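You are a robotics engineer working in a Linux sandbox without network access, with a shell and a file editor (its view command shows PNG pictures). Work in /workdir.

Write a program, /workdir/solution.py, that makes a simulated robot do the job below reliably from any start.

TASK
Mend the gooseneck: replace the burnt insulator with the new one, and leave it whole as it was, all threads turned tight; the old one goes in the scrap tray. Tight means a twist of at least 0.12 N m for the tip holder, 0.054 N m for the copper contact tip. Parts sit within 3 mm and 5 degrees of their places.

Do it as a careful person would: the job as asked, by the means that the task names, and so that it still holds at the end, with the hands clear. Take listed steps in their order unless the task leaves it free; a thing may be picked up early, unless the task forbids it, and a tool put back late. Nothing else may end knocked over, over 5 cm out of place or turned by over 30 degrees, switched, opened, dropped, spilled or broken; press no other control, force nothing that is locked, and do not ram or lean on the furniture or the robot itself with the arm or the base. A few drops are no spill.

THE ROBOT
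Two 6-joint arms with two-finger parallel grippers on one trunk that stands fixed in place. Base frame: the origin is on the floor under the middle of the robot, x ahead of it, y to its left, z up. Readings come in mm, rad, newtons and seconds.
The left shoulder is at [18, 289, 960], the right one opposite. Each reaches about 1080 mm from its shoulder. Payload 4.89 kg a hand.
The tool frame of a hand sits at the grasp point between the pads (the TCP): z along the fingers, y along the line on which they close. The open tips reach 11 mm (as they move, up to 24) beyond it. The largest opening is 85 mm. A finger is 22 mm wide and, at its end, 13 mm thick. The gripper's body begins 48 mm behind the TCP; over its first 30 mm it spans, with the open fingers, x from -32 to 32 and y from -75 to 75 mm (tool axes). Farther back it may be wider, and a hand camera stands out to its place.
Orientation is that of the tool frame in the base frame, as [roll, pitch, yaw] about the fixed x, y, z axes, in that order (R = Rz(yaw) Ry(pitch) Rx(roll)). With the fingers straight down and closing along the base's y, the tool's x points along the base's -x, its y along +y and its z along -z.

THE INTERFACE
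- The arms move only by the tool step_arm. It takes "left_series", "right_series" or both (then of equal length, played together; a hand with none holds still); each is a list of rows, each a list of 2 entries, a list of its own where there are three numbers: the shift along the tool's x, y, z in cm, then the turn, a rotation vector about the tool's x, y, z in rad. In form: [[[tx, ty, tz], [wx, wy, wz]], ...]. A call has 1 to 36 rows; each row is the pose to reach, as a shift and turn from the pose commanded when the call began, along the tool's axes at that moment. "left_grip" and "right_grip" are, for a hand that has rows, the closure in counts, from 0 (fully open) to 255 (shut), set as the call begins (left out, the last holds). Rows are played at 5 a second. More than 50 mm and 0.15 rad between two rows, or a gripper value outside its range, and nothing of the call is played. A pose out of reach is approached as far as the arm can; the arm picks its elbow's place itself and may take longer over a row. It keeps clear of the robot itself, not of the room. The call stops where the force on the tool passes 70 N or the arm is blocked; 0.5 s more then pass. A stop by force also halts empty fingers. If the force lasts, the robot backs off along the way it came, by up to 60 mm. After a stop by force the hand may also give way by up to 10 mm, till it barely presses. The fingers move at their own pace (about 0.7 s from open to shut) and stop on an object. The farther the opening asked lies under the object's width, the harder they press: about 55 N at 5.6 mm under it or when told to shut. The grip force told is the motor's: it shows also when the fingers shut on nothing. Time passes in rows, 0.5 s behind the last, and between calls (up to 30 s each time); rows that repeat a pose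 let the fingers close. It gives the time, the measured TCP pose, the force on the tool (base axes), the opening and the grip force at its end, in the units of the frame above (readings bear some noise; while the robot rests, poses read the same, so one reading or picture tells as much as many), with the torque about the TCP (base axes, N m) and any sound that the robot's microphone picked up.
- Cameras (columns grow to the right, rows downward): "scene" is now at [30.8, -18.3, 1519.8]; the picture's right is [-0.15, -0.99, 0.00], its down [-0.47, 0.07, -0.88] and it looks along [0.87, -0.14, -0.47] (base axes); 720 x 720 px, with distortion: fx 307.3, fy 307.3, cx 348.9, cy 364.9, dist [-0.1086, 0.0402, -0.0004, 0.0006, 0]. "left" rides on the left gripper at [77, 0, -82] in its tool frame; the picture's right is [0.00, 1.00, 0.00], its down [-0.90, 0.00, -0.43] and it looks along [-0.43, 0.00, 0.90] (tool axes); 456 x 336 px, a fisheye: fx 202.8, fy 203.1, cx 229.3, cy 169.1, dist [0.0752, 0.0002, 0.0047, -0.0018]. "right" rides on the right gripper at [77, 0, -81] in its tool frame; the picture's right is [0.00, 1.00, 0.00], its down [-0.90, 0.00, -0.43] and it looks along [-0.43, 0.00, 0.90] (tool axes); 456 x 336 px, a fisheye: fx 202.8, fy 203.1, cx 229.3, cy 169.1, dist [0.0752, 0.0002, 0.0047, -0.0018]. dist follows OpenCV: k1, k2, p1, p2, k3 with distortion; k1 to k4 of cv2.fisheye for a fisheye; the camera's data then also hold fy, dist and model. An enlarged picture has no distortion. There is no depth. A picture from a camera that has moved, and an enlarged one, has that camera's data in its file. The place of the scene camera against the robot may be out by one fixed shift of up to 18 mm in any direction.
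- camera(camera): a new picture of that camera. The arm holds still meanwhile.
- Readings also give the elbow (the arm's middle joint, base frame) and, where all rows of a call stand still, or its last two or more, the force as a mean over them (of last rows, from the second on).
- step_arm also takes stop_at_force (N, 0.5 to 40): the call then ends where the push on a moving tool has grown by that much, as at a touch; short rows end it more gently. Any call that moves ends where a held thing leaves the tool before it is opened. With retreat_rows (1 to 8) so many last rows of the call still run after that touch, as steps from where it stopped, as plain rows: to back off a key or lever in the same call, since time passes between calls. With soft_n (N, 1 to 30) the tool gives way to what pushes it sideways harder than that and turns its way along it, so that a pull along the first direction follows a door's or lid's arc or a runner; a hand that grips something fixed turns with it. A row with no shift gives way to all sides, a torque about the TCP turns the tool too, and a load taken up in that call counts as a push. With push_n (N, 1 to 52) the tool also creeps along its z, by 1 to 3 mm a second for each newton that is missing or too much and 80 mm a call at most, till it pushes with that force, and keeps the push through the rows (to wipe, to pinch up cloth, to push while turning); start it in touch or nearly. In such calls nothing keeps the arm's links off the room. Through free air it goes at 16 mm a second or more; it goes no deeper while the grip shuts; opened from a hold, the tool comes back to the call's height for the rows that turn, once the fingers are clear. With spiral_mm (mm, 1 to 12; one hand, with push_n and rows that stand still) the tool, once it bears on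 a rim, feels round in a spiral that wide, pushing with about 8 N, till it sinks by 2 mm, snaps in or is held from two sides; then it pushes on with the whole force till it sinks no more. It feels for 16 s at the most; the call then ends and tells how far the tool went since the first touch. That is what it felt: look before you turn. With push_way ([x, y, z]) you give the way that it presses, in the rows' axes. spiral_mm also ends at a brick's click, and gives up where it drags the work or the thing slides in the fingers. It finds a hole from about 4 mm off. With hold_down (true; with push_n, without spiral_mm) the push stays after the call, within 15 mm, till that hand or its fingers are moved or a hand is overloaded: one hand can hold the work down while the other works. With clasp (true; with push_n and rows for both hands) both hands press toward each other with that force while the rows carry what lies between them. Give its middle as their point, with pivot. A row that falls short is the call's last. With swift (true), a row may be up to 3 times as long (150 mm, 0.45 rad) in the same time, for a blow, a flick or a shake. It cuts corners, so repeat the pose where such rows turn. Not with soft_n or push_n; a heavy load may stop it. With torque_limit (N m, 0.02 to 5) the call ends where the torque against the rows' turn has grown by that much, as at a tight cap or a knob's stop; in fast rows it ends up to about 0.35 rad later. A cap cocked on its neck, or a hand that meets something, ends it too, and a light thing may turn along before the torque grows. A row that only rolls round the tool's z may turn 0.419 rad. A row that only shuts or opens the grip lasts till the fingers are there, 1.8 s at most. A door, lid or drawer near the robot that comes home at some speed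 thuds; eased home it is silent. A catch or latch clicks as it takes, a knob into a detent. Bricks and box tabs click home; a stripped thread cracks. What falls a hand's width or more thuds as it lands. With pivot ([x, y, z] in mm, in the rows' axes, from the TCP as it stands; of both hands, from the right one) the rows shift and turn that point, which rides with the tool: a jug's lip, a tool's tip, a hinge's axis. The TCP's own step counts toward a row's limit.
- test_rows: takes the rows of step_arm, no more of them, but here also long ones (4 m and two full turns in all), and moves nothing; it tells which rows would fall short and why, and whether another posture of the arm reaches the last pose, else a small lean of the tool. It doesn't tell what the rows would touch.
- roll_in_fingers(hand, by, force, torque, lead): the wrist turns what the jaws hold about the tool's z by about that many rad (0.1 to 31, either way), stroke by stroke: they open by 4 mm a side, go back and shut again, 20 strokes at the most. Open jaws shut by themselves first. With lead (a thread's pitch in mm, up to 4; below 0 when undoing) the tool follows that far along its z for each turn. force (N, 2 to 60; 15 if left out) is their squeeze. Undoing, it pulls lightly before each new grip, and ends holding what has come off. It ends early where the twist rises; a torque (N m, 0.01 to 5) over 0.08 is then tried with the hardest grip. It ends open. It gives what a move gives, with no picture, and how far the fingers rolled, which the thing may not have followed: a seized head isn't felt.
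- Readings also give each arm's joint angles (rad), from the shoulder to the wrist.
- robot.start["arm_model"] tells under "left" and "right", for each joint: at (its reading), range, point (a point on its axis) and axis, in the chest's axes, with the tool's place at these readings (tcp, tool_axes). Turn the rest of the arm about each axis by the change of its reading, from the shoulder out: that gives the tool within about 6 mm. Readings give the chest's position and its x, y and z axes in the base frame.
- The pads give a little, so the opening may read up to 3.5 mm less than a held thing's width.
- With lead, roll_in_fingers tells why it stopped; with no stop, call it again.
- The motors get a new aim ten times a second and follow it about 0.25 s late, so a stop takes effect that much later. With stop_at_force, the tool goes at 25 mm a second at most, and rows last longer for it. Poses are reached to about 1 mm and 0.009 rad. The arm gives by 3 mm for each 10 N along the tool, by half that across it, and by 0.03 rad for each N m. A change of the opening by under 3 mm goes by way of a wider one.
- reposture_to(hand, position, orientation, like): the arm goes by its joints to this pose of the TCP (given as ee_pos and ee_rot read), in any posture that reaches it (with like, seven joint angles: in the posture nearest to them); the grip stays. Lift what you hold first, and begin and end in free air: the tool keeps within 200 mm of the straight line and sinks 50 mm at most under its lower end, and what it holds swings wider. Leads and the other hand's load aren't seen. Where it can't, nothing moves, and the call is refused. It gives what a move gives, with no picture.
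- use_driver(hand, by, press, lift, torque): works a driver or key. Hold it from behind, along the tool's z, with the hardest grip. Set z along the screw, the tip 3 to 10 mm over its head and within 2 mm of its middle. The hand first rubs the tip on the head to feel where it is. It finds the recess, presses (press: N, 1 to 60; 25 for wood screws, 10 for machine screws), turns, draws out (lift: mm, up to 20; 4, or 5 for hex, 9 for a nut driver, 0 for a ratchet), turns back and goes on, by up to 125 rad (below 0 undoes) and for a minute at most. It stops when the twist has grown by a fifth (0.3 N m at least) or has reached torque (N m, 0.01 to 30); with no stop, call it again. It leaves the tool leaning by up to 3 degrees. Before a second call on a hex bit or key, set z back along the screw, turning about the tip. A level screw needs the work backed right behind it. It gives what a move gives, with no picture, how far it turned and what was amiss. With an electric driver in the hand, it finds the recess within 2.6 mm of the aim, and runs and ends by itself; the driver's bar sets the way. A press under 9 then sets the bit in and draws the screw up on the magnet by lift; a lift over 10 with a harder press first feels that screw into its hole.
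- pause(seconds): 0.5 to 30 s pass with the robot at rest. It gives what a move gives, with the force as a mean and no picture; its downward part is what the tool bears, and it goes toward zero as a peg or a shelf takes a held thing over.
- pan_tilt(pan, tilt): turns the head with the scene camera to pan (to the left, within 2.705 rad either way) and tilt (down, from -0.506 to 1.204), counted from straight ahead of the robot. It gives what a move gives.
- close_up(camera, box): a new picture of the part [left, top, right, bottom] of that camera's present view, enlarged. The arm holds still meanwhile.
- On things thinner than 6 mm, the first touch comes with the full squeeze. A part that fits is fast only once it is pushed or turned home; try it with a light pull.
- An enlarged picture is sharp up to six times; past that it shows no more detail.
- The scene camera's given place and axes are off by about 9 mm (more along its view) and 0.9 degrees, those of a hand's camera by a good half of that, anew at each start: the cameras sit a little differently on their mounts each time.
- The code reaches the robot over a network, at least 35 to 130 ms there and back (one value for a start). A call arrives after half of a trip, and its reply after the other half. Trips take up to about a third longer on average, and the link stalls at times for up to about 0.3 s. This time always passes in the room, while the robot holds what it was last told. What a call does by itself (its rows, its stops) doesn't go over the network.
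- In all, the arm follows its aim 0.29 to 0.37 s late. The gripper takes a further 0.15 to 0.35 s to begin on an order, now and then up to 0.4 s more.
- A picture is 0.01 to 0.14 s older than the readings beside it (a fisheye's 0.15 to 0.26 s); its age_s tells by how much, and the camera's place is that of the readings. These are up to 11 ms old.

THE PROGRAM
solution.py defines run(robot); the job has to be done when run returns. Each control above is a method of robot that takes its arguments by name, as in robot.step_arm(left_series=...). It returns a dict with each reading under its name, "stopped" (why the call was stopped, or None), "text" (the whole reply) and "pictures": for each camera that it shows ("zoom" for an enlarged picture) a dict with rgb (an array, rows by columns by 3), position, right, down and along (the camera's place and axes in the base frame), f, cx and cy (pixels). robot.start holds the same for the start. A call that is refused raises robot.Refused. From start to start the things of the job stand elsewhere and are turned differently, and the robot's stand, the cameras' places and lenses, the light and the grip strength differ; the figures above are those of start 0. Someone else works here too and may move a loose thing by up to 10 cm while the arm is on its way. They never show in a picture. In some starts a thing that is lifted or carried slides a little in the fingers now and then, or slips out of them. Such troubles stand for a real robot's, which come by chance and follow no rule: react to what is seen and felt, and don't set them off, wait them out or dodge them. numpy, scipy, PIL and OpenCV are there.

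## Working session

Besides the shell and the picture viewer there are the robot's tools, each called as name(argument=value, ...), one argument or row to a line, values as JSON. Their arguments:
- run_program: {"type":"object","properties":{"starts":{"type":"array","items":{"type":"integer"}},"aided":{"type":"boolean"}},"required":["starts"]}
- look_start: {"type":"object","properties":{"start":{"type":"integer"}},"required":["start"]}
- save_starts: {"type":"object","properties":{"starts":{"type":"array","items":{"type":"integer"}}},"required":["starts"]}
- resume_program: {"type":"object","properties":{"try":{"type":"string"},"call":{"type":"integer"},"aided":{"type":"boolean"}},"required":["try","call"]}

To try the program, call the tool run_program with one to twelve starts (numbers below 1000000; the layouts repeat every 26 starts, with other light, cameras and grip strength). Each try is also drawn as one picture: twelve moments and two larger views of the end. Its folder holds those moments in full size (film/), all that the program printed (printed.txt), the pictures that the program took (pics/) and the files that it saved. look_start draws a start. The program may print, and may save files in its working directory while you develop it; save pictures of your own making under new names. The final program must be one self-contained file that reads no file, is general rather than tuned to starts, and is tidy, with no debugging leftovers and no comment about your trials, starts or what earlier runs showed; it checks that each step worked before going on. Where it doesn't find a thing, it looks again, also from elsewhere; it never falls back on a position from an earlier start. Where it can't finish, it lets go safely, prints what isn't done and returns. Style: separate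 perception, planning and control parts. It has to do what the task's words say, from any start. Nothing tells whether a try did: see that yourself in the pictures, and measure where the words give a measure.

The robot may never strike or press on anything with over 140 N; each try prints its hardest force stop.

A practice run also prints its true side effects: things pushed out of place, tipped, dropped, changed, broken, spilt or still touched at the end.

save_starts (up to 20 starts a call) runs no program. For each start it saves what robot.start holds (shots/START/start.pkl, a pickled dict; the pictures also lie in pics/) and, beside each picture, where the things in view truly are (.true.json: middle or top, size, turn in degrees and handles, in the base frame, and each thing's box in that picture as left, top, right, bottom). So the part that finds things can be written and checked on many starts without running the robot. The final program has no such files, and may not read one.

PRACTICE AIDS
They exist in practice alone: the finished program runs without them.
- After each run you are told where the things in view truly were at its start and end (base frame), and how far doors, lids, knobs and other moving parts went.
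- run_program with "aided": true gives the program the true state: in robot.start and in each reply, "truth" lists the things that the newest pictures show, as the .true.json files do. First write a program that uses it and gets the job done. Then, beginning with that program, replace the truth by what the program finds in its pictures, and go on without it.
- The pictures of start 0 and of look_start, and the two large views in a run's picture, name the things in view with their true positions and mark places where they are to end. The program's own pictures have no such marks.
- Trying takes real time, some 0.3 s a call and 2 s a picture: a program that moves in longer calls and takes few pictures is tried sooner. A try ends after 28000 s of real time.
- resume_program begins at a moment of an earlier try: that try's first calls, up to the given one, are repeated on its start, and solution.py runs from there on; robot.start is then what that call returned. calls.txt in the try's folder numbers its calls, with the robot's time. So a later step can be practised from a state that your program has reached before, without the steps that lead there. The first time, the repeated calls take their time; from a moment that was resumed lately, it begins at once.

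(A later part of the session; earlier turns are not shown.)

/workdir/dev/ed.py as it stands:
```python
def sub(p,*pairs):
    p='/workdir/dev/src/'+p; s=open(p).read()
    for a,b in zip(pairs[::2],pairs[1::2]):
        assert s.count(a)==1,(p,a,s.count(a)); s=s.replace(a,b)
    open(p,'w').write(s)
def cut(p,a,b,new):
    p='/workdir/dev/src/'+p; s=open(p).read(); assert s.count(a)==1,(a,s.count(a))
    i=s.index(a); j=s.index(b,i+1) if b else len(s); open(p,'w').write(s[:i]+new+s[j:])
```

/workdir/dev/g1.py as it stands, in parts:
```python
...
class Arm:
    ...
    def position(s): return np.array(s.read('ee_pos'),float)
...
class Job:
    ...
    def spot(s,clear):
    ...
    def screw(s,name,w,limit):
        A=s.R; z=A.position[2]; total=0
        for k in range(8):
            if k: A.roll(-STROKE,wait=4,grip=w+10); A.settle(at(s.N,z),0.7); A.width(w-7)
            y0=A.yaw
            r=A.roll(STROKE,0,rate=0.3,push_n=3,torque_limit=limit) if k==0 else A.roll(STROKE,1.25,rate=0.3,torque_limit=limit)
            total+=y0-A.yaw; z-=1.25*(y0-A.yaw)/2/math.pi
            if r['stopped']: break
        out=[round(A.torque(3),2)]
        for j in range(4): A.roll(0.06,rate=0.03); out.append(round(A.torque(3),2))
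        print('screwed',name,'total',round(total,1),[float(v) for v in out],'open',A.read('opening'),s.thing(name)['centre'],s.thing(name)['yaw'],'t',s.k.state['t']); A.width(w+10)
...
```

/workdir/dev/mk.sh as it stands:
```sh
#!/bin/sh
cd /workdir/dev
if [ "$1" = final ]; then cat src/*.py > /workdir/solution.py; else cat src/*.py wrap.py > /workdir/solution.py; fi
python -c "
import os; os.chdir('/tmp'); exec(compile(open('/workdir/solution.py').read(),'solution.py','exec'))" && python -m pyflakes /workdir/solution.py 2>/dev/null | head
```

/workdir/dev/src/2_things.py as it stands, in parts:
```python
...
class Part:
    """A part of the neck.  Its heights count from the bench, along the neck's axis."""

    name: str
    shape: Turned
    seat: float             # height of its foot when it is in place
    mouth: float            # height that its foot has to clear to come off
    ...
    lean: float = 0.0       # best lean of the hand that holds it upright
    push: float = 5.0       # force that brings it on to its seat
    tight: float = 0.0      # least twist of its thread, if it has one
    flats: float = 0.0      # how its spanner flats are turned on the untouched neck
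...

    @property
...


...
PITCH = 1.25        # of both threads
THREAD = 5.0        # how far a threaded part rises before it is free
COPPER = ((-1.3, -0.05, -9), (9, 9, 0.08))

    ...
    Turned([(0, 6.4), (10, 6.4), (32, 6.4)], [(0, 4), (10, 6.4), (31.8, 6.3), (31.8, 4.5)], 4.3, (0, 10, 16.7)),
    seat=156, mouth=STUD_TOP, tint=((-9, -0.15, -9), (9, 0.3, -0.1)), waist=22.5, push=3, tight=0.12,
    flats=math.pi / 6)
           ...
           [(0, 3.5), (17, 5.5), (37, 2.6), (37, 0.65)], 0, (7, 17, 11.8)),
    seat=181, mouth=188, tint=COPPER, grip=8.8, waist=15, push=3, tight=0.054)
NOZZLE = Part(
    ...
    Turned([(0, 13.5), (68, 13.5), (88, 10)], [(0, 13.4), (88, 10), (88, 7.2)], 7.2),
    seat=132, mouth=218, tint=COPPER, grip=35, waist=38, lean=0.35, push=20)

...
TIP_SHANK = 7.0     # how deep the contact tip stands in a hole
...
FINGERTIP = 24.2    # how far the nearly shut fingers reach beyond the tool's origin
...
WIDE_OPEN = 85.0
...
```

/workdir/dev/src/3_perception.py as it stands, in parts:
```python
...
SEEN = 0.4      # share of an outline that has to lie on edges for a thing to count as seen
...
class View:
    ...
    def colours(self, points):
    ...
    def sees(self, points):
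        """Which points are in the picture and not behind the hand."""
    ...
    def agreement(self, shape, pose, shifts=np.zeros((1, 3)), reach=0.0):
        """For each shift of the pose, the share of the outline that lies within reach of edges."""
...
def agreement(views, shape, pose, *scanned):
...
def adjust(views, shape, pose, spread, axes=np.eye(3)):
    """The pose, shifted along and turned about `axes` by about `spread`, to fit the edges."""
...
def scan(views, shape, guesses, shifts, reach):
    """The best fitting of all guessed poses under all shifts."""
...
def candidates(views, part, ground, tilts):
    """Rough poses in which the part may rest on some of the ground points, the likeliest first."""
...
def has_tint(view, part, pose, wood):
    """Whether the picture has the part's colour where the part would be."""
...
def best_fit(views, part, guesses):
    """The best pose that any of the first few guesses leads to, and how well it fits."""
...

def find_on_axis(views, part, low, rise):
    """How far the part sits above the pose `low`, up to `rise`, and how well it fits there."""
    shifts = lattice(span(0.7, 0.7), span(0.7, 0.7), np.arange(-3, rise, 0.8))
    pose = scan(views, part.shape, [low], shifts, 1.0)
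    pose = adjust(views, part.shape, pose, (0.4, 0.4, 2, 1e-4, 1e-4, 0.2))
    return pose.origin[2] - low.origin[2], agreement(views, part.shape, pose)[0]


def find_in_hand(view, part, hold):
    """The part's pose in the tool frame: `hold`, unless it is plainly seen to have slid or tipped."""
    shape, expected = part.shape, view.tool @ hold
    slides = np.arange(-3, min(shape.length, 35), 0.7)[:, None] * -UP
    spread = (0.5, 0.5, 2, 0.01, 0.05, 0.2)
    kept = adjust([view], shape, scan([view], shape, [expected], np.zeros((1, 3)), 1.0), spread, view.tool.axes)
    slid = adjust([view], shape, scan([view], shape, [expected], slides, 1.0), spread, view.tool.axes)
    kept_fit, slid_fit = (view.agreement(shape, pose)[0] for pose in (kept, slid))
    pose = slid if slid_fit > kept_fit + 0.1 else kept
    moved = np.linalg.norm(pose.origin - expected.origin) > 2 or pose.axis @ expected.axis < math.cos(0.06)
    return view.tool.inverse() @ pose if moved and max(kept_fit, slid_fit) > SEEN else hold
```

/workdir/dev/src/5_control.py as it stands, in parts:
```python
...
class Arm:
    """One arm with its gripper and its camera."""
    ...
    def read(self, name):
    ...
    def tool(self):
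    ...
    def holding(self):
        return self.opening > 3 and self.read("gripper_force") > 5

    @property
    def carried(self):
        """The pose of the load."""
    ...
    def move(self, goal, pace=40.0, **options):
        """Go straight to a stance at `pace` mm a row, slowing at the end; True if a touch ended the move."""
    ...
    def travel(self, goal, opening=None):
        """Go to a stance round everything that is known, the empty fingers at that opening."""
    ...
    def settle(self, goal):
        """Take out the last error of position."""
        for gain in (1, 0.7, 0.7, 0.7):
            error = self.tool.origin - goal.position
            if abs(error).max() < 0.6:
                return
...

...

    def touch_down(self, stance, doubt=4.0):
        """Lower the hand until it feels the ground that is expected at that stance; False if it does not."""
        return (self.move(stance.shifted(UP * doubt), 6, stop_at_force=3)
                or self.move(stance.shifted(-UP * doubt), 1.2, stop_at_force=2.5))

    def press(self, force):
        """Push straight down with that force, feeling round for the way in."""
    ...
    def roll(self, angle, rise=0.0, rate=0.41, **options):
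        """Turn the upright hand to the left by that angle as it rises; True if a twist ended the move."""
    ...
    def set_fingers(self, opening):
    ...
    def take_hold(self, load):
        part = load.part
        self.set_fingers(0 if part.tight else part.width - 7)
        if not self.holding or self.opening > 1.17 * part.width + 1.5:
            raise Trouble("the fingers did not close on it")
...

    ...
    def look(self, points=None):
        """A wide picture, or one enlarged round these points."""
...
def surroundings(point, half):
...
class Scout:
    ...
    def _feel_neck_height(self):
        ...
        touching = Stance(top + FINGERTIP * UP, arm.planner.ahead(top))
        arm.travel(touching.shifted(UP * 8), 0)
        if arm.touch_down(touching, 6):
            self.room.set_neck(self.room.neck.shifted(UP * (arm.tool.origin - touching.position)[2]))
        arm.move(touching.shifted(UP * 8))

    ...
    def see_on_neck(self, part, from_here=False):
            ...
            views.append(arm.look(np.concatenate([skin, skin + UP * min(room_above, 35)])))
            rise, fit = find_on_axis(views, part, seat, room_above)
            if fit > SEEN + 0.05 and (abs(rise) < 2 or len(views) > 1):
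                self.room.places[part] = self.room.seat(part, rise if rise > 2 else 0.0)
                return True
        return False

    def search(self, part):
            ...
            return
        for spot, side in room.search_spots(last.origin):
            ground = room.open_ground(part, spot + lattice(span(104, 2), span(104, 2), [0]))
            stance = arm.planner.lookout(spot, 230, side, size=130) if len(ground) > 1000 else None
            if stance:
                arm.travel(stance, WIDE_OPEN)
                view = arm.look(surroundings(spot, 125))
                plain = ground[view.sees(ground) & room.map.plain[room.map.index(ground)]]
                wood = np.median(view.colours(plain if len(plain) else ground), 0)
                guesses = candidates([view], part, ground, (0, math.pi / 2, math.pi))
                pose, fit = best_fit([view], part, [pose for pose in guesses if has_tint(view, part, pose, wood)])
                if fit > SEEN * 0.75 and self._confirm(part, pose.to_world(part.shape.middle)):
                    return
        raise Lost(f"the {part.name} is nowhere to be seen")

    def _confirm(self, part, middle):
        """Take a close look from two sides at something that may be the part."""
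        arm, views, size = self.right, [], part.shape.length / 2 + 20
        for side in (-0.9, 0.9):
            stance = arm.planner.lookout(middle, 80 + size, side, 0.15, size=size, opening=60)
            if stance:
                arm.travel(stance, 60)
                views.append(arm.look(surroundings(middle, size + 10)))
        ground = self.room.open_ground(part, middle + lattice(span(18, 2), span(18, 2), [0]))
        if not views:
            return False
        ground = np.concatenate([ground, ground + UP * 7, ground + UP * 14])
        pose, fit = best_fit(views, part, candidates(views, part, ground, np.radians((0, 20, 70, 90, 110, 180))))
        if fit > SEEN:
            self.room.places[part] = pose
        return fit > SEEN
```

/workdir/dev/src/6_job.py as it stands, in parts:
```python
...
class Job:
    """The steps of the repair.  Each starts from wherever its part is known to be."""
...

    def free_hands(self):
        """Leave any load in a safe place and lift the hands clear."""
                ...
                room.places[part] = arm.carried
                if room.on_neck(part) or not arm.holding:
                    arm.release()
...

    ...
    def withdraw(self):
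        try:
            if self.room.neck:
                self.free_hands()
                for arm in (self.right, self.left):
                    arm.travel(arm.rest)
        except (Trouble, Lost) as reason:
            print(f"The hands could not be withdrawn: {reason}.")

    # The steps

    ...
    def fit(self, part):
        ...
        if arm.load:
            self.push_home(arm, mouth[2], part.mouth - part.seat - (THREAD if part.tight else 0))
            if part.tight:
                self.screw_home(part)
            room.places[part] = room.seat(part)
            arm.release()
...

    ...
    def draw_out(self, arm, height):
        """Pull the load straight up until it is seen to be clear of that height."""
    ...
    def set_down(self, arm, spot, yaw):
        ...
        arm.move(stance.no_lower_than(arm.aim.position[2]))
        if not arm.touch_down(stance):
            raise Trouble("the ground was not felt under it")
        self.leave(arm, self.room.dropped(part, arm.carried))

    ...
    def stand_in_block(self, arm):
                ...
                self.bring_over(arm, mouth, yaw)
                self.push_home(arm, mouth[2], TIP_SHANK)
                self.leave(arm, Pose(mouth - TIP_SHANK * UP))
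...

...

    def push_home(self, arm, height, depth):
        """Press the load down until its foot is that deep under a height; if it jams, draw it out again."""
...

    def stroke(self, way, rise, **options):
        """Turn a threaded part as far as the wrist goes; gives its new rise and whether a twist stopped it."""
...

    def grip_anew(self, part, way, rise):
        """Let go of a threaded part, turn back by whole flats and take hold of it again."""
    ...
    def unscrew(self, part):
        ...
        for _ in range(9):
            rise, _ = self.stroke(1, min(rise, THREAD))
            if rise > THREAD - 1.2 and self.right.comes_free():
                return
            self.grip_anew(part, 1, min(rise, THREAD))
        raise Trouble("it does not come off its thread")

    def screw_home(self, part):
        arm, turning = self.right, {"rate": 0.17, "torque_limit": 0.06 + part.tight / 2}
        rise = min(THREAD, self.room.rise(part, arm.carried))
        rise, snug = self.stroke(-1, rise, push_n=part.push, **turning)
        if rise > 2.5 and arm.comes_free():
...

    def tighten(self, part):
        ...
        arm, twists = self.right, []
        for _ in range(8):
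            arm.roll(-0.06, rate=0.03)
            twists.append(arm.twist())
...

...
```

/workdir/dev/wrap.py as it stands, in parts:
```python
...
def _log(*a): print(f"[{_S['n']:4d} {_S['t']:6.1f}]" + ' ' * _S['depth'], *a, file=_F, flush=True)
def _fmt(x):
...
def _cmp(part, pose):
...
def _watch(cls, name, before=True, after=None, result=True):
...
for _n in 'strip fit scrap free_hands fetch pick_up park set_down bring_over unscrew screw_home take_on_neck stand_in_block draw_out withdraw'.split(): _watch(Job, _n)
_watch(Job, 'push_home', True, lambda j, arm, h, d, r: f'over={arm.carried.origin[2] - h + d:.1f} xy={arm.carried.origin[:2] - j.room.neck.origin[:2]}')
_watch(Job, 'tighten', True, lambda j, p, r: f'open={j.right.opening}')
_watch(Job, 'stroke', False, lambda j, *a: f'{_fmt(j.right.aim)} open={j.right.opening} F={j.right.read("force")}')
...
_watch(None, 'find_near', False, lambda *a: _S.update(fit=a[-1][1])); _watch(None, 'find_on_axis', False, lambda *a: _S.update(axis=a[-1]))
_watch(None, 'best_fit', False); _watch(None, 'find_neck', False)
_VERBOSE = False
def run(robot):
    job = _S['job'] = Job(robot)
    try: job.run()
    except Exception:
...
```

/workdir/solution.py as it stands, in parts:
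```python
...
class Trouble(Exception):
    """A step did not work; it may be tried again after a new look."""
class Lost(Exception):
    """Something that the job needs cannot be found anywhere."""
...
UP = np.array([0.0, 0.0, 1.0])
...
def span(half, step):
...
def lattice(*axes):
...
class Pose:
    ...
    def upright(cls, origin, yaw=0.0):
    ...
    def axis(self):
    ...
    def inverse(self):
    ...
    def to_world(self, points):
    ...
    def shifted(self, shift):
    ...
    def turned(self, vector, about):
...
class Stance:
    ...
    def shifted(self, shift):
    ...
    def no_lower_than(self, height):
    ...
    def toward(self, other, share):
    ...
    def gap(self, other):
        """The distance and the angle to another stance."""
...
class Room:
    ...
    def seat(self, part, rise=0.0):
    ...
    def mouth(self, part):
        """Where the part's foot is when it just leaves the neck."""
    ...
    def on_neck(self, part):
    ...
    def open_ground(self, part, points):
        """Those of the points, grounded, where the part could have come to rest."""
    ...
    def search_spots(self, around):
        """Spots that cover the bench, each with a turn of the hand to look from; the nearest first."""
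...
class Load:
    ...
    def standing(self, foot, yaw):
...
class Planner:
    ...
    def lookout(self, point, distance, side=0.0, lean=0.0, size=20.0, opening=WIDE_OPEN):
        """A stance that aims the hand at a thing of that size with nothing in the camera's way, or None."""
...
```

```bash
cd /workdir/dev; python - <<'E'
from ed import *
sub('2_things.py',
'''    push: float = 5.0       # force that brings it on to its seat
''','''    entry: float = 0.0      # how far above its seat its thread or its tight fit begins
''',
'''THREAD = 5.0        # how far a threaded part rises before it is free
''','',
'''waist=22.5, push=3, tight=0.12,''','''waist=22.5, entry=5, tight=0.12,''',
'''waist=15, push=3, tight=0.054)''','''waist=15, entry=5, tight=0.054)''',
'''lean=0.35, push=20)''','''lean=0.35, entry=11.5)''')
cut('3_perception.py','def find_on_axis(',None,'''def find_on_axis(views, part, low, rise):
    """The part's pose when it sits up to `rise` above the pose `low`, and how well it fits there."""
    shifts, tilt = lattice(span(0.7, 0.7), span(0.7, 0.7), np.arange(-3, rise, 0.8)), part.shape.length / 1400
    guesses = [low.turned(vector, low.origin) for vector in lattice(span(tilt, 0.03), span(tilt, 0.03), [0])]
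    pose = scan(views, part.shape, guesses, shifts, 1.0)
    pose = adjust(views, part.shape, pose, (0.4, 0.4, 2, tilt / 4, tilt / 4, 0.2))
    return pose, agreement(views, part.shape, pose)[0]


def find_in_hand(view, part, hold):
    """The part's pose in the tool frame: `hold`, unless it is plainly seen to have slid or tipped."""
    shape, expected = part.shape, view.tool @ hold
    slides = np.arange(-min(shape.length, 35), shape.length / 4, 0.7)[:, None] * UP
    spread = (0.5, 0.5, 2, 0.01, 0.05, 0.2)
    kept = adjust([view], shape, scan([view], shape, [expected], np.zeros((1, 3)), 1.0), spread, view.tool.axes)
    slid = adjust([view], shape, scan([view], shape, [expected], slides, 1.0), spread, view.tool.axes)
    kept_fit, slid_fit = (view.agreement(shape, pose)[0] for pose in (kept, slid))
    pose = slid if slid_fit > kept_fit + 0.1 else kept
    moved = np.linalg.norm(pose.origin - expected.origin) > 2 or pose.axis @ expected.axis < math.cos(0.06)
    return view.tool.inverse() @ pose if moved and max(kept_fit, slid_fit) > SEEN else hold
''')
sub('5_control.py',
'''        return self.opening > 3 and self.read("gripper_force") > 5
''','''        return self.opening > (0.7 * self.load.part.width if self.load else 3) and self.read("gripper_force") > 5
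''',
'''        return (self.move(stance.shifted(UP * doubt), 6, stop_at_force=3)
                or self.move(stance.shifted(-UP * doubt), 1.2, stop_at_force=2.5))
''','''        return (self.move(stance.shifted(UP * 4), 6, stop_at_force=3)
                or self.move(stance.shifted(-UP * doubt), 1.2, stop_at_force=2.5))
''',
'''    def touch_down(self, stance, doubt=4.0):''','''    def touch_down(self, stance, doubt):''',
'''arm.travel(touching.shifted(UP * 8), 0)
        if arm.touch_down(touching, 6):''','''arm.travel(touching.shifted(UP * 10), 0)
        if arm.touch_down(touching.shifted(UP * 3), 10):''',
'''        arm.move(touching.shifted(UP * 8))''','''        arm.move(touching.shifted(UP * 10))''',
'''        self.set_fingers(0 if part.tight else part.width - 7)
        if not self.holding or self.opening > 1.17 * part.width + 1.5:''','''        self.set_fingers(0 if part.entry else part.width - 7)
        if not self.holding or not 0.7 * part.width < self.opening < 1.17 * part.width + 1.5:''',
'''            rise, fit = find_on_axis(views, part, seat, room_above)
            if fit > SEEN + 0.05 and (abs(rise) < 2 or len(views) > 1):
                self.room.places[part] = self.room.seat(part, rise if rise > 2 else 0.0)
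                return True
''','''            pose, fit = find_on_axis(views, part, seat, room_above)
            rise = self.room.rise(part, pose)
            seated = rise < 2 and pose.axis[2] > math.cos(0.07)
            if fit > SEEN + 0.05 and (seated or len(views) > 1):
                self.room.places[part] = self.room.seat(part, 0.0 if seated else max(rise, 0.1))
                return True
''')
cut('5_control.py','        for spot, side in room.search_spots(last.origin):',None,'''        for spot, side in room.search_spots(last.origin):
            ground = room.open_ground(part, spot + lattice(span(104, 2), span(104, 2), [0]))
            stance = arm.planner.lookout(spot, 230, side, size=130) if len(ground) > 1000 else None
            if stance:
                arm.travel(stance, WIDE_OPEN)
                pose, fit = self._likeliest([arm.look(surroundings(spot, 125))], part, ground, (0, 90, 180))
                if fit > SEEN * 0.75 and self._confirm(part, pose.to_world(part.shape.middle)):
                    return
        raise Lost(f"the {part.name} is nowhere to be seen")

    def _likeliest(self, views, part, ground, tilts):
        """The best pose for the part over these ground points that has its colour too, and how well it fits."""
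        guesses = candidates(views, part, ground, np.radians(tilts))
        for view in views:
            bench = self.room.map.cells[self.room.map.elbow_room > 8]
            wood = view.colours(bench[view.sees(bench)] if view.sees(bench).sum() > 20 else ground)
            guesses = [pose for pose in guesses if has_tint(view, part, pose, np.median(wood, 0))]
        return best_fit(views, part, guesses)

    def _confirm(self, part, middle):
        """Take a close look from two sides at something that may be the part."""
        arm, views, size = self.right, [], part.shape.length / 2 + 20
        for side in (-0.9, 0.9):
            stance = arm.planner.lookout(middle, 80 + size, side, 0.15, size=size, opening=60)
            if stance:
                arm.travel(stance, 60)
                views.append(arm.look(surroundings(middle, size + 20)))
        if not views:
            return False
        ground = self.room.open_ground(part, middle + lattice(span(18, 2), span(18, 2), [0]))
        ground = np.concatenate([ground, ground + UP * 7, ground + UP * 14])
        pose, fit = self._likeliest(views, part, ground, (0, 20, 70, 90, 110, 180))
        if fit > SEEN:
            self.room.places[part] = pose
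        return fit > SEEN
''')
sub('6_job.py',
'''            self.push_home(arm, mouth[2], part.mouth - part.seat - (THREAD if part.tight else 0))
            if part.tight:
                self.screw_home(part)
''','''            self.slide_down(arm, mouth[2], part.mouth - part.seat - part.entry)
            if part.tight:
                self.screw_home(part)
            elif part.entry:
                self.snap_home(part)
''',
'self.push_home(arm, mouth[2], TIP_SHANK)','self.slide_down(arm, mouth[2], TIP_SHANK)',
'''        if not arm.touch_down(stance):
''','''        if not arm.touch_down(stance, 4 + stance.pose.to_world(FINGERTIP * UP)[2] - spot[2]):
''',
'''stroke(1, min(rise, THREAD))
            if rise > THREAD - 1.2''','''stroke(1, min(rise, part.entry))
            if rise > part.entry - 1.2''',
'grip_anew(part, 1, min(rise, THREAD))','grip_anew(part, 1, min(rise, part.entry))',
'rise = min(THREAD, self.room','rise = min(part.entry, self.room',
'push_n=part.push','push_n=3',
'''        for _ in range(8):
            arm.roll(-0.06''','''        for _ in range(12):
            arm.roll(-0.06''')
cut('6_job.py','    def push_home(','    def stroke(','''    def slide_down(self, arm, height, depth):
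        """Press the load down until its foot is that deep under a height; if it jams, draw it out again."""
        for _ in range(6):
            arm.press(3 if arm.load.part.tight else 5)
            if arm.carried.origin[2] < height - depth + 2.2:
                return
        self.draw_out(arm, height)
        raise Trouble("it does not slide down")

    def snap_home(self, part):
        """Push a tight fitting part straight on to its seat, and leave it upright."""
        arm = self.right
        seated = arm.load.standing(self.room.seat(part).origin, arm.aim.yaw)
        arm.settle(seated.no_lower_than(arm.aim.position[2]))
        arm.move(seated.shifted(-UP * 7), 2, stop_at_force=25)
        arm.move(replace(seated, position=np.append(seated.position[:2], arm.tool.origin[2])))
        arm.settle(arm.aim)

''')
sub('5_control.py','''        """Take out the last error of position."""
        for gain''','''        """Take out the last error of position."""
        if self.aim.gap(goal)[1] > 0.01:
            self.move(goal, 6)
        for gain''')
sub('6_job.py','''        try:
            if self.room.neck:
                self.free_hands()
                for arm in (self.right, self.left):
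                    arm.travel(arm.rest)
        except (Trouble, Lost) as reason:
            print(f"The hands could not be withdrawn: {reason}.")
''','''        """Put down whatever is still held and take the hands away from the bench."""
        for last_try in (False, False, True) if self.room.neck else ():
            try:
                self.free_hands(let_go=last_try)
                for arm in (self.right, self.left):
                    arm.travel(arm.rest)
                return
            except (Trouble, Lost) as reason:
                print(f"While withdrawing the hands: {reason}.")
''','def free_hands(self):','def free_hands(self, let_go=False):','if room.on_neck(part) or not arm.holding:','if let_go or room.on_neck(part) or not arm.holding:')
s=open('wrap.py').read()
s=s.replace("'push_home'","'slide_down'").replace("_watch(Job, 'tighten'","_watch(Job, 'snap_home', True, lambda j, p, r: f'foot={_fmt(j.right.carried.shifted(-j.room.neck.origin))} F={j.right.read(\"force\")}')\n_watch(Job, 'tighten'")
s=s.replace("_watch(None, 'best_fit', False); ","_watch(None, 'best_fit', False, lambda v, p, g, r: _log('  best_fit', len(v), len(g), _fmt(r), _cmp(p, r[0]))); ")
s=s.replace("""_VERBOSE = False
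""","""_VERBOSE = False; _DROPS = 0
_move0 = Arm.move
def _move(self, goal, pace=40.0, **o):
    if self.load and pace == 20 and self.aim.gap(goal)[0] > 30 and _S['rng'].random() < _DROPS and _S['drops'] < 5:
        _S['drops'] += 1; part = self.load.part; share = _S['rng'].random() * 0.8
        _move0(self, self.aim.toward(goal, share), pace); _log('INJECT drop', part.name, _fmt(self.carried)); o[self.side + '_grip'] = int((85 - part.width - 3.5) * 3)
    return _move0(self, goal, pace, **o)
Arm.move = _move
""").replace("    job = _S['job'] = Job(robot)\n","    job = _S['job'] = Job(robot); _S['rng'] = np.random.default_rng(int(robot.start['pictures']['scene']['rgb'].sum())); _S['drops'] = 0\n")
open('wrap.py','w').write(s)
E
./mk.sh; echo '_DROPS = 0.1' >> ../solution.py
```

```text
(no output)
```

run_program(
  starts=[2,3,4,5,7,8,11,12,14,15,18,21],
  aided=true,
)

```text
start 2: the program ran to its end; ended at 1308 s after 585 calls; force stops 0; side effects: none; picture: runs/017_start2/film.png
truly, at the start (base frame, mm): new insulator middle [759.0, -380.0, 747.0], turned -120.0 degrees; long nozzle middle [790.0, -40.0, 916.0], turned -90.0 degrees; burnt insulator middle [790.0, -40.0, 865.0], turned -90.0 degrees; neck scrap top [790.0, 310.0, 744.0], turned -90.0 degrees
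truly, at the end (base frame, mm): new insulator middle [790.0, -40.0, 865.0], turned -93.0 degrees; steel sleeve middle [790.0, -40.0, 888.0], turned -90.0 degrees; gas diffuser middle [702.0, -111.0, 747.0], turned -94.0 degrees; tip holder middle [789.0, 93.0, 748.0], turned -13.0 degrees; copper contact tip middle [777.0, -294.0, 758.0], turned 120.0 degrees; long nozzle middle [699.0, 88.0, 784.0], turned -89.0 degrees; burnt insulator middle [811.0, 31.0, 747.0], turned 169.0 degrees; neck scrap top [790.0, 310.0, 744.0], turned -90.0 degrees
While trying to take off the gas nozzle: it slipped out of the fingers.
While trying to take off the contact tip: it slipped out of the fingers.
While trying to take off the tip holder: it slipped out of the fingers.
While trying to fit the tip holder: it slipped out of the fingers.
While trying to fit the tip holder: the hand met something on its way down.
While trying to fit the tip holder: the hand met something on its way down.
While trying to fit the tip holder: the hand met something on its way down.
While trying to fit the tip holder: the hand met something on its way down.
While trying to fit the tip holder: the hand met something on its way down.
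While trying to fit the tip holder: the hand met something on its way down.
Stopped: could not fit the tip holder. Not done: fit the tip holder; fit the gas diffuser; fit the contact tip; fit the gas nozzle; scrap the burnt insulator.

start 3: the program ran to its end; ended at 638 s after 257 calls; force stops 0; side effects: none; picture: runs/017_start3/film.png
truly, at the start (base frame, mm): new insulator middle [775.0, -255.0, 747.0], turned -144.0 degrees; long nozzle middle [890.0, -140.0, 916.0], turned -90.0 degrees; burnt insulator middle [890.0, -140.0, 865.0], turned -90.0 degrees; neck scrap top [890.0, 210.0, 744.0], turned -90.0 degrees
truly, at the end (base frame, mm): new insulator middle [775.0, -255.0, 747.0], turned -144.0 degrees; gas diffuser middle [890.0, -140.0, 913.0], turned -90.0 degrees; copper contact tip middle [890.0, -140.0, 940.0], turned -90.0 degrees; long nozzle middle [890.0, -140.0, 916.0], turned -90.0 degrees; burnt insulator middle [890.0, -140.0, 865.0], turned -90.0 degrees; neck scrap top [890.0, 210.0, 744.0], turned -90.0 degrees
While trying to look over the bench: there is no clear way for the arm.
While trying to look over the bench: there is no clear way for the arm.
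While trying to look over the bench: there is no clear way for the arm.
While trying to look over the bench: there is no clear way for the arm.
While trying to look over the bench: there is no clear way for the arm.
While trying to look over the bench: there is no clear way for the arm.
While trying to look over the bench: there is no clear way for the arm.
Stopped: could not look over the bench. Not done: look over the bench; take off the gas nozzle; take off the contact tip; take off the gas diffuser; take off the tip holder; take off the steel sleeve; take off the green ring; take off the burnt insulator; fit the new insulator; fit the green ring; fit the steel sleeve; fit the tip holder; fit the gas diffuser; fit the contact tip; fit the gas nozzle; scrap the burnt insulator.

start 4: the program ran to its end; ended at 1500 s after 781 calls; force stops 0; side effects: none; picture: runs/017_start4/film.png
truly, at the start (base frame, mm): new insulator middle [792.0, -41.0, 747.0], turned -138.0 degrees; long nozzle middle [790.0, -90.0, 916.0], turned -90.0 degrees; burnt insulator middle [790.0, -90.0, 865.0], turned -90.0 degrees; neck scrap top [790.0, 260.0, 744.0], turned -90.0 degrees; tip block middle [810.0, -320.0, 746.0], turned -90.0 degrees
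truly, at the end (base frame, mm): new insulator middle [790.0, -90.0, 865.0], turned -61.0 degrees; steel sleeve middle [790.0, -90.0, 888.0], turned -59.0 degrees; gas diffuser middle [790.0, -90.0, 913.0], turned -92.0 degrees; tip holder middle [790.0, -90.0, 912.0], turned -69.0 degrees; copper contact tip middle [784.0, -365.0, 746.0], turned -123.0 degrees; long nozzle middle [701.0, -163.0, 784.0], turned -94.0 degrees; burnt insulator middle [728.0, 127.0, 747.0], turned -76.0 degrees; neck scrap top [790.0, 260.0, 744.0], turned -90.0 degrees
While trying to take off the contact tip: it slipped out of the fingers.
While trying to fit the green ring: it slipped out of the fingers.
While trying to fit the steel sleeve: it slipped out of the fingers.
While trying to fit the steel sleeve: it slipped out of the fingers.
While trying to fit the steel sleeve: it slipped out of the fingers.
While trying to fit the contact tip: the fingers cannot get at it.
While trying to fit the contact tip: the fingers cannot get at it.
While trying to fit the contact tip: the fingers cannot get at it.
While trying to fit the contact tip: the fingers cannot get at it.
While trying to fit the contact tip: the fingers cannot get at it.
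While trying to fit the contact tip: the fingers cannot get at it.
While trying to fit the contact tip: the fingers cannot get at it.
Stopped: could not fit the contact tip. Not done: fit the contact tip; fit the gas nozzle; scrap the burnt insulator.

start 5: the program ran to its end; ended at 1422 s after 811 calls; force stops 0; side effects: none; picture: runs/017_start5/film.png
truly, at the start (base frame, mm): new insulator middle [823.0, -459.0, 747.0], turned 156.0 degrees; long nozzle middle [840.0, -140.0, 916.0], turned -90.0 degrees; burnt insulator middle [840.0, -140.0, 865.0], turned -90.0 degrees; neck scrap top [840.0, 210.0, 744.0], turned -90.0 degrees
truly, at the end (base frame, mm): new insulator middle [840.0, -141.0, 865.0], turned 178.0 degrees; long nozzle middle [841.0, -141.0, 916.0], turned -92.0 degrees; burnt insulator middle [839.0, 208.0, 751.0], turned -64.0 degrees; neck scrap top [840.0, 210.0, 744.0], turned -90.0 degrees
While trying to fit the tip holder: it slipped out of the fingers.
While trying to fit the contact tip: it slipped out of the fingers.
While trying to fit the gas nozzle: it is not seen on its seat.
Done: the neck is whole and tight, and the burnt insulator is in the scrap tray.

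start 7: the program ran to its end; ended at 1429 s after 699 calls; force stops 0; side effects: none; picture: runs/017_start7/film.png
truly, at the start (base frame, mm): new insulator middle [735.0, -316.0, 747.0], turned 139.0 degrees; long nozzle middle [840.0, -140.0, 916.0], turned -90.0 degrees; burnt insulator middle [840.0, -140.0, 865.0], turned -90.0 degrees; neck scrap top [840.0, 210.0, 744.0], turned -90.0 degrees
truly, at the end (base frame, mm): new insulator middle [840.0, -141.0, 865.0], turned 151.0 degrees; steel sleeve middle [840.0, -141.0, 888.0], turned 167.0 degrees; gas diffuser middle [840.0, -141.0, 913.0], turned -97.0 degrees; tip holder middle [840.0, -140.0, 912.0], turned -89.0 degrees; copper contact tip middle [829.0, -390.0, 750.0], turned 150.0 degrees; long nozzle middle [813.0, -31.0, 784.0], turned -88.0 degrees; burnt insulator middle [728.0, 39.0, 747.0], turned -77.0 degrees; neck scrap top [840.0, 210.0, 744.0], turned -90.0 degrees
While trying to take off the contact tip: it slipped out of the fingers.
While trying to fit the steel sleeve: it slipped out of the fingers.
While trying to fit the steel sleeve: it slipped out of the fingers.
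While trying to fit the gas diffuser: it is not where it was.
While trying to fit the contact tip: the fingers cannot get at it.
While trying to fit the contact tip: the fingers cannot get at it.
While trying to fit the contact tip: the fingers cannot get at it.
While trying to fit the contact tip: the fingers cannot get at it.
While trying to fit the contact tip: the fingers cannot get at it.
While trying to fit the contact tip: the fingers cannot get at it.
While trying to fit the contact tip: the fingers cannot get at it.
Stopped: could not fit the contact tip. Not done: fit the contact tip; fit the gas nozzle; scrap the burnt insulator.

start 8: the program ran to its end; ended at 2790 s after 1288 calls; force stops 0; side effects: neck block was pushed out of place; picture: runs/017_start8/film.png
truly, at the start (base frame, mm): new insulator middle [632.0, -195.0, 747.0], turned 7.0 degrees; long nozzle middle [790.0, -140.0, 916.0], turned -90.0 degrees; burnt insulator middle [790.0, -140.0, 865.0], turned -90.0 degrees; neck scrap top [790.0, 210.0, 744.0], turned -90.0 degrees
truly, at the end (base frame, mm): new insulator middle [790.0, -140.0, 865.0], turned 9.0 degrees; steel sleeve middle [790.0, -140.0, 888.0], turned -97.0 degrees; gas diffuser middle [790.0, -140.0, 913.0], turned -85.0 degrees; tip holder middle [790.0, -140.0, 912.0], turned 48.0 degrees; copper contact tip middle [812.0, -324.0, 763.0], turned 56.0 degrees; long nozzle middle [762.0, -31.0, 784.0], turned -82.0 degrees; burnt insulator middle [703.0, 64.0, 747.0], turned -75.0 degrees; neck scrap top [790.0, 210.0, 744.0], turned -90.0 degrees
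While trying to fit the green ring: it slipped out of the fingers.
While trying to fit the tip holder: it slipped out of the fingers.
While trying to fit the contact tip: it does not slide down.
While trying to fit the contact tip: it slipped out of the fingers.
While trying to fit the contact tip: no good hold on it is found.
While trying to fit the contact tip: stopped in row 15 (right hand): the arm was blocked; the commanded pose is now the measured one.
While trying to fit the contact tip: the robot refused: row 1 steps farther than a row can; nothing moved.
While trying to fit the contact tip: the robot refused: row 1 steps farther than a row can; nothing moved.
While trying to fit the contact tip: the robot refused: row 1 steps farther than a row can; nothing moved.
Stopped: could not fit the contact tip. Not done: fit the contact tip; fit the gas nozzle; scrap the burnt insulator.
While withdrawing the hands: the robot refused: row 1 steps farther than a row can; nothing moved.
While withdrawing the hands: the robot refused: row 1 steps farther than a row can; nothing moved.
While withdrawing the hands: the robot refused: row 1 steps farther than a row can; nothing moved.

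start 11: the program ran to its end; ended at 873 s after 399 calls; force stops 0; side effects: none; picture: runs/017_start11/film.png
truly, at the start (base frame, mm): new insulator middle [788.0, -367.0, 747.0], turned -147.0 degrees; long nozzle middle [840.0, -190.0, 916.0], turned -90.0 degrees; burnt insulator middle [840.0, -190.0, 865.0], turned -90.0 degrees; neck scrap top [840.0, 160.0, 744.0], turned -90.0 degrees
truly, at the end (base frame, mm): new insulator middle [840.0, -190.0, 865.0], turned -118.0 degrees; green seal ring middle [839.0, -97.0, 744.0], turned -103.0 degrees; steel sleeve middle [837.0, 25.0, 748.0], turned -76.0 degrees; gas diffuser middle [751.0, -262.0, 747.0], turned -96.0 degrees; tip holder middle [727.0, -190.0, 756.0], turned 158.0 degrees; copper contact tip middle [861.0, -443.0, 763.0], turned 168.0 degrees; long nozzle middle [813.0, -82.0, 784.0], turned -82.0 degrees; burnt insulator middle [752.0, 14.0, 747.0], turned -75.0 degrees; neck scrap top [840.0, 160.0, 744.0], turned -90.0 degrees
While trying to take off the green ring: it slipped out of the fingers.
While trying to fit the green ring: the fingers cannot get at it.
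While trying to fit the green ring: the fingers cannot get at it.
While trying to fit the green ring: the fingers cannot get at it.
While trying to fit the green ring: the fingers cannot get at it.
While trying to fit the green ring: the fingers cannot get at it.
While trying to fit the green ring: the fingers cannot get at it.
While trying to fit the green ring: the fingers cannot get at it.
Stopped: could not fit the green ring. Not done: fit the green ring; fit the steel sleeve; fit the tip holder; fit the gas diffuser; fit the contact tip; fit the gas nozzle; scrap the burnt insulator.

start 12: the program ran to its end; ended at 1624 s after 899 calls; force stops 0; side effects: none; picture: runs/017_start12/film.png
truly, at the start (base frame, mm): new insulator middle [871.0, -140.0, 747.0], turned 150.0 degrees; long nozzle middle [790.0, -90.0, 916.0], turned -90.0 degrees; burnt insulator middle [790.0, -90.0, 865.0], turned -90.0 degrees; neck scrap top [790.0, 260.0, 744.0], turned -90.0 degrees
truly, at the end (base frame, mm): new insulator middle [790.0, -90.0, 865.0], turned -12.0 degrees; long nozzle middle [790.0, -90.0, 916.0], turned -93.0 degrees; burnt insulator middle [790.0, 259.0, 751.0], turned -69.0 degrees; neck scrap top [790.0, 260.0, 744.0], turned -90.0 degrees
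While trying to fit the green ring: it slipped out of the fingers.
While trying to fit the green ring: the fingers cannot get at it.
While trying to fit the green ring: it slipped out of the fingers.
While trying to fit the gas diffuser: it slipped out of the fingers.
While trying to fit the contact tip: it slipped out of the fingers.
While trying to fit the contact tip: it slipped out of the fingers.
Done: the neck is whole and tight, and the burnt insulator is in the scrap tray.

start 14: the program ran to its end; ended at 1231 s after 635 calls; force stops 0; side effects: none; picture: runs/017_start14/film.png
truly, at the start (base frame, mm): new insulator middle [773.0, -101.0, 747.0], turned -100.0 degrees; long nozzle middle [790.0, -140.0, 916.0], turned -90.0 degrees; burnt insulator middle [790.0, -140.0, 865.0], turned -90.0 degrees; neck scrap top [790.0, 210.0, 744.0], turned -90.0 degrees
truly, at the end (base frame, mm): new insulator middle [790.0, -140.0, 865.0], turned -2.0 degrees; green seal ring middle [719.0, -181.0, 744.0], turned 77.0 degrees; steel sleeve middle [702.0, -212.0, 748.0], turned -96.0 degrees; gas diffuser middle [761.0, -31.0, 747.0], turned -84.0 degrees; tip holder middle [702.0, -68.0, 756.0], turned 168.0 degrees; copper contact tip middle [813.0, -393.0, 763.0], turned 171.0 degrees; long nozzle middle [858.0, -113.0, 753.0], turned 64.0 degrees; burnt insulator middle [700.0, -139.0, 747.0], turned -93.0 degrees; neck scrap top [790.0, 210.0, 744.0], turned -90.0 degrees
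While trying to take off the gas nozzle: it slipped out of the fingers.
While trying to fit the new insulator: the fingers cannot get at it.
While trying to fit the green ring: it slipped out of the fingers.
While trying to fit the green ring: it slipped out of the fingers.
While trying to fit the green ring: the fingers did not close on it.
While trying to fit the green ring: it slipped out of the fingers.
While trying to fit the green ring: the fingers did not close on it.
While trying to fit the green ring: it slipped out of the fingers.
While trying to fit the green ring: it slipped out of the fingers.
Stopped: could not fit the green ring. Not done: fit the green ring; fit the steel sleeve; fit the tip holder; fit the gas diffuser; fit the contact tip; fit the gas nozzle; scrap the burnt insulator.

start 15: the program ran to its end; ended at 2780 s after 1344 calls; force stops 0; side effects: none; picture: runs/017_start15/film.png
truly, at the start (base frame, mm): new insulator middle [639.0, -199.0, 747.0], turned -20.0 degrees; long nozzle middle [790.0, -90.0, 916.0], turned -90.0 degrees; burnt insulator middle [790.0, -90.0, 865.0], turned -90.0 degrees; neck scrap top [790.0, 260.0, 744.0], turned -90.0 degrees
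truly, at the end (base frame, mm): new insulator middle [790.0, -90.0, 865.0], turned -18.0 degrees; steel sleeve middle [790.0, -90.0, 888.0], turned 119.0 degrees; tip holder middle [790.0, -90.0, 912.0], turned -67.0 degrees; copper contact tip middle [812.0, -342.0, 763.0], turned 175.0 degrees; long nozzle middle [762.0, 18.0, 784.0], turned -82.0 degrees; burnt insulator middle [785.0, 125.0, 747.0], turned -77.0 degrees; neck scrap top [790.0, 260.0, 744.0], turned -90.0 degrees
While trying to fit the green ring: it slipped out of the fingers.
While trying to fit the steel sleeve: it slipped out of the fingers.
While trying to fit the steel sleeve: it slipped out of the fingers.
While trying to fit the gas diffuser: it is not where it was.
While trying to fit the gas diffuser: it slipped out of the fingers.
While trying to fit the gas diffuser: the fingers cannot get at it.
Stopped: the gas diffuser is nowhere to be seen. Not done: fit the gas diffuser; fit the contact tip; fit the gas nozzle; scrap the burnt insulator.

start 18: the program ran to its end; ended at 1231 s after 583 calls; force stops 0; side effects: none; picture: runs/017_start18/film.png
truly, at the start (base frame, mm): new insulator middle [768.0, -332.0, 747.0], turned -16.0 degrees; long nozzle middle [840.0, -190.0, 916.0], turned -90.0 degrees; burnt insulator middle [840.0, -190.0, 865.0], turned -90.0 degrees; neck scrap top [840.0, 160.0, 744.0], turned -90.0 degrees
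truly, at the end (base frame, mm): new insulator middle [840.0, -190.0, 865.0], turned -22.0 degrees; steel sleeve middle [840.0, -190.0, 888.0], turned -107.0 degrees; gas diffuser middle [840.0, -190.0, 913.0], turned -103.0 degrees; tip holder middle [840.0, -190.0, 912.0], turned -79.0 degrees; copper contact tip middle [921.0, -254.0, 746.0], turned 24.0 degrees; long nozzle middle [811.0, -81.0, 784.0], turned -83.0 degrees; burnt insulator middle [753.0, 15.0, 747.0], turned -75.0 degrees; neck scrap top [840.0, 160.0, 744.0], turned -90.0 degrees
While trying to take off the contact tip: it slipped out of the fingers.
While trying to fit the contact tip: the fingers cannot get at it.
While trying to fit the contact tip: the fingers cannot get at it.
While trying to fit the contact tip: the fingers cannot get at it.
While trying to fit the contact tip: the fingers cannot get at it.
While trying to fit the contact tip: the fingers cannot get at it.
While trying to fit the contact tip: the fingers cannot get at it.
While trying to fit the contact tip: the fingers cannot get at it.
Stopped: could not fit the contact tip. Not done: fit the contact tip; fit the gas nozzle; scrap the burnt insulator.

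start 21: the program ran to its end; ended at 1340 s after 508 calls; force stops 0; side effects: neck holder on the floor; picture: runs/017_start21/film.png
truly, at the start (base frame, mm): new insulator middle [784.0, -422.0, 747.0], turned 40.0 degrees; long nozzle middle [840.0, -190.0, 916.0], turned -90.0 degrees; burnt insulator middle [840.0, -190.0, 865.0], turned -90.0 degrees; neck scrap top [840.0, 160.0, 744.0], turned -90.0 degrees
truly, at the end (base frame, mm): new insulator middle [784.0, -422.0, 747.0], turned 40.0 degrees; steel sleeve middle [840.0, -190.0, 888.0], turned -90.0 degrees; gas diffuser middle [752.0, -261.0, 747.0], turned -96.0 degrees; copper contact tip middle [862.0, -443.0, 763.0], turned 169.0 degrees; long nozzle middle [813.0, -82.0, 784.0], turned -86.0 degrees; burnt insulator middle [840.0, -190.0, 865.0], turned -90.0 degrees; neck scrap top [840.0, 160.0, 744.0], turned -90.0 degrees
While trying to take off the tip holder: it slipped out of the fingers.
While trying to take off the tip holder: it slipped out of the fingers.
Stopped: the tip holder is nowhere to be seen. Not done: take off the tip holder; take off the steel sleeve; take off the green ring; take off the burnt insulator; fit the new insulator; fit the green ring; fit the steel sleeve; fit the tip holder; fit the gas diffuser; fit the contact tip; fit the gas nozzle; scrap the burnt insulator.
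```

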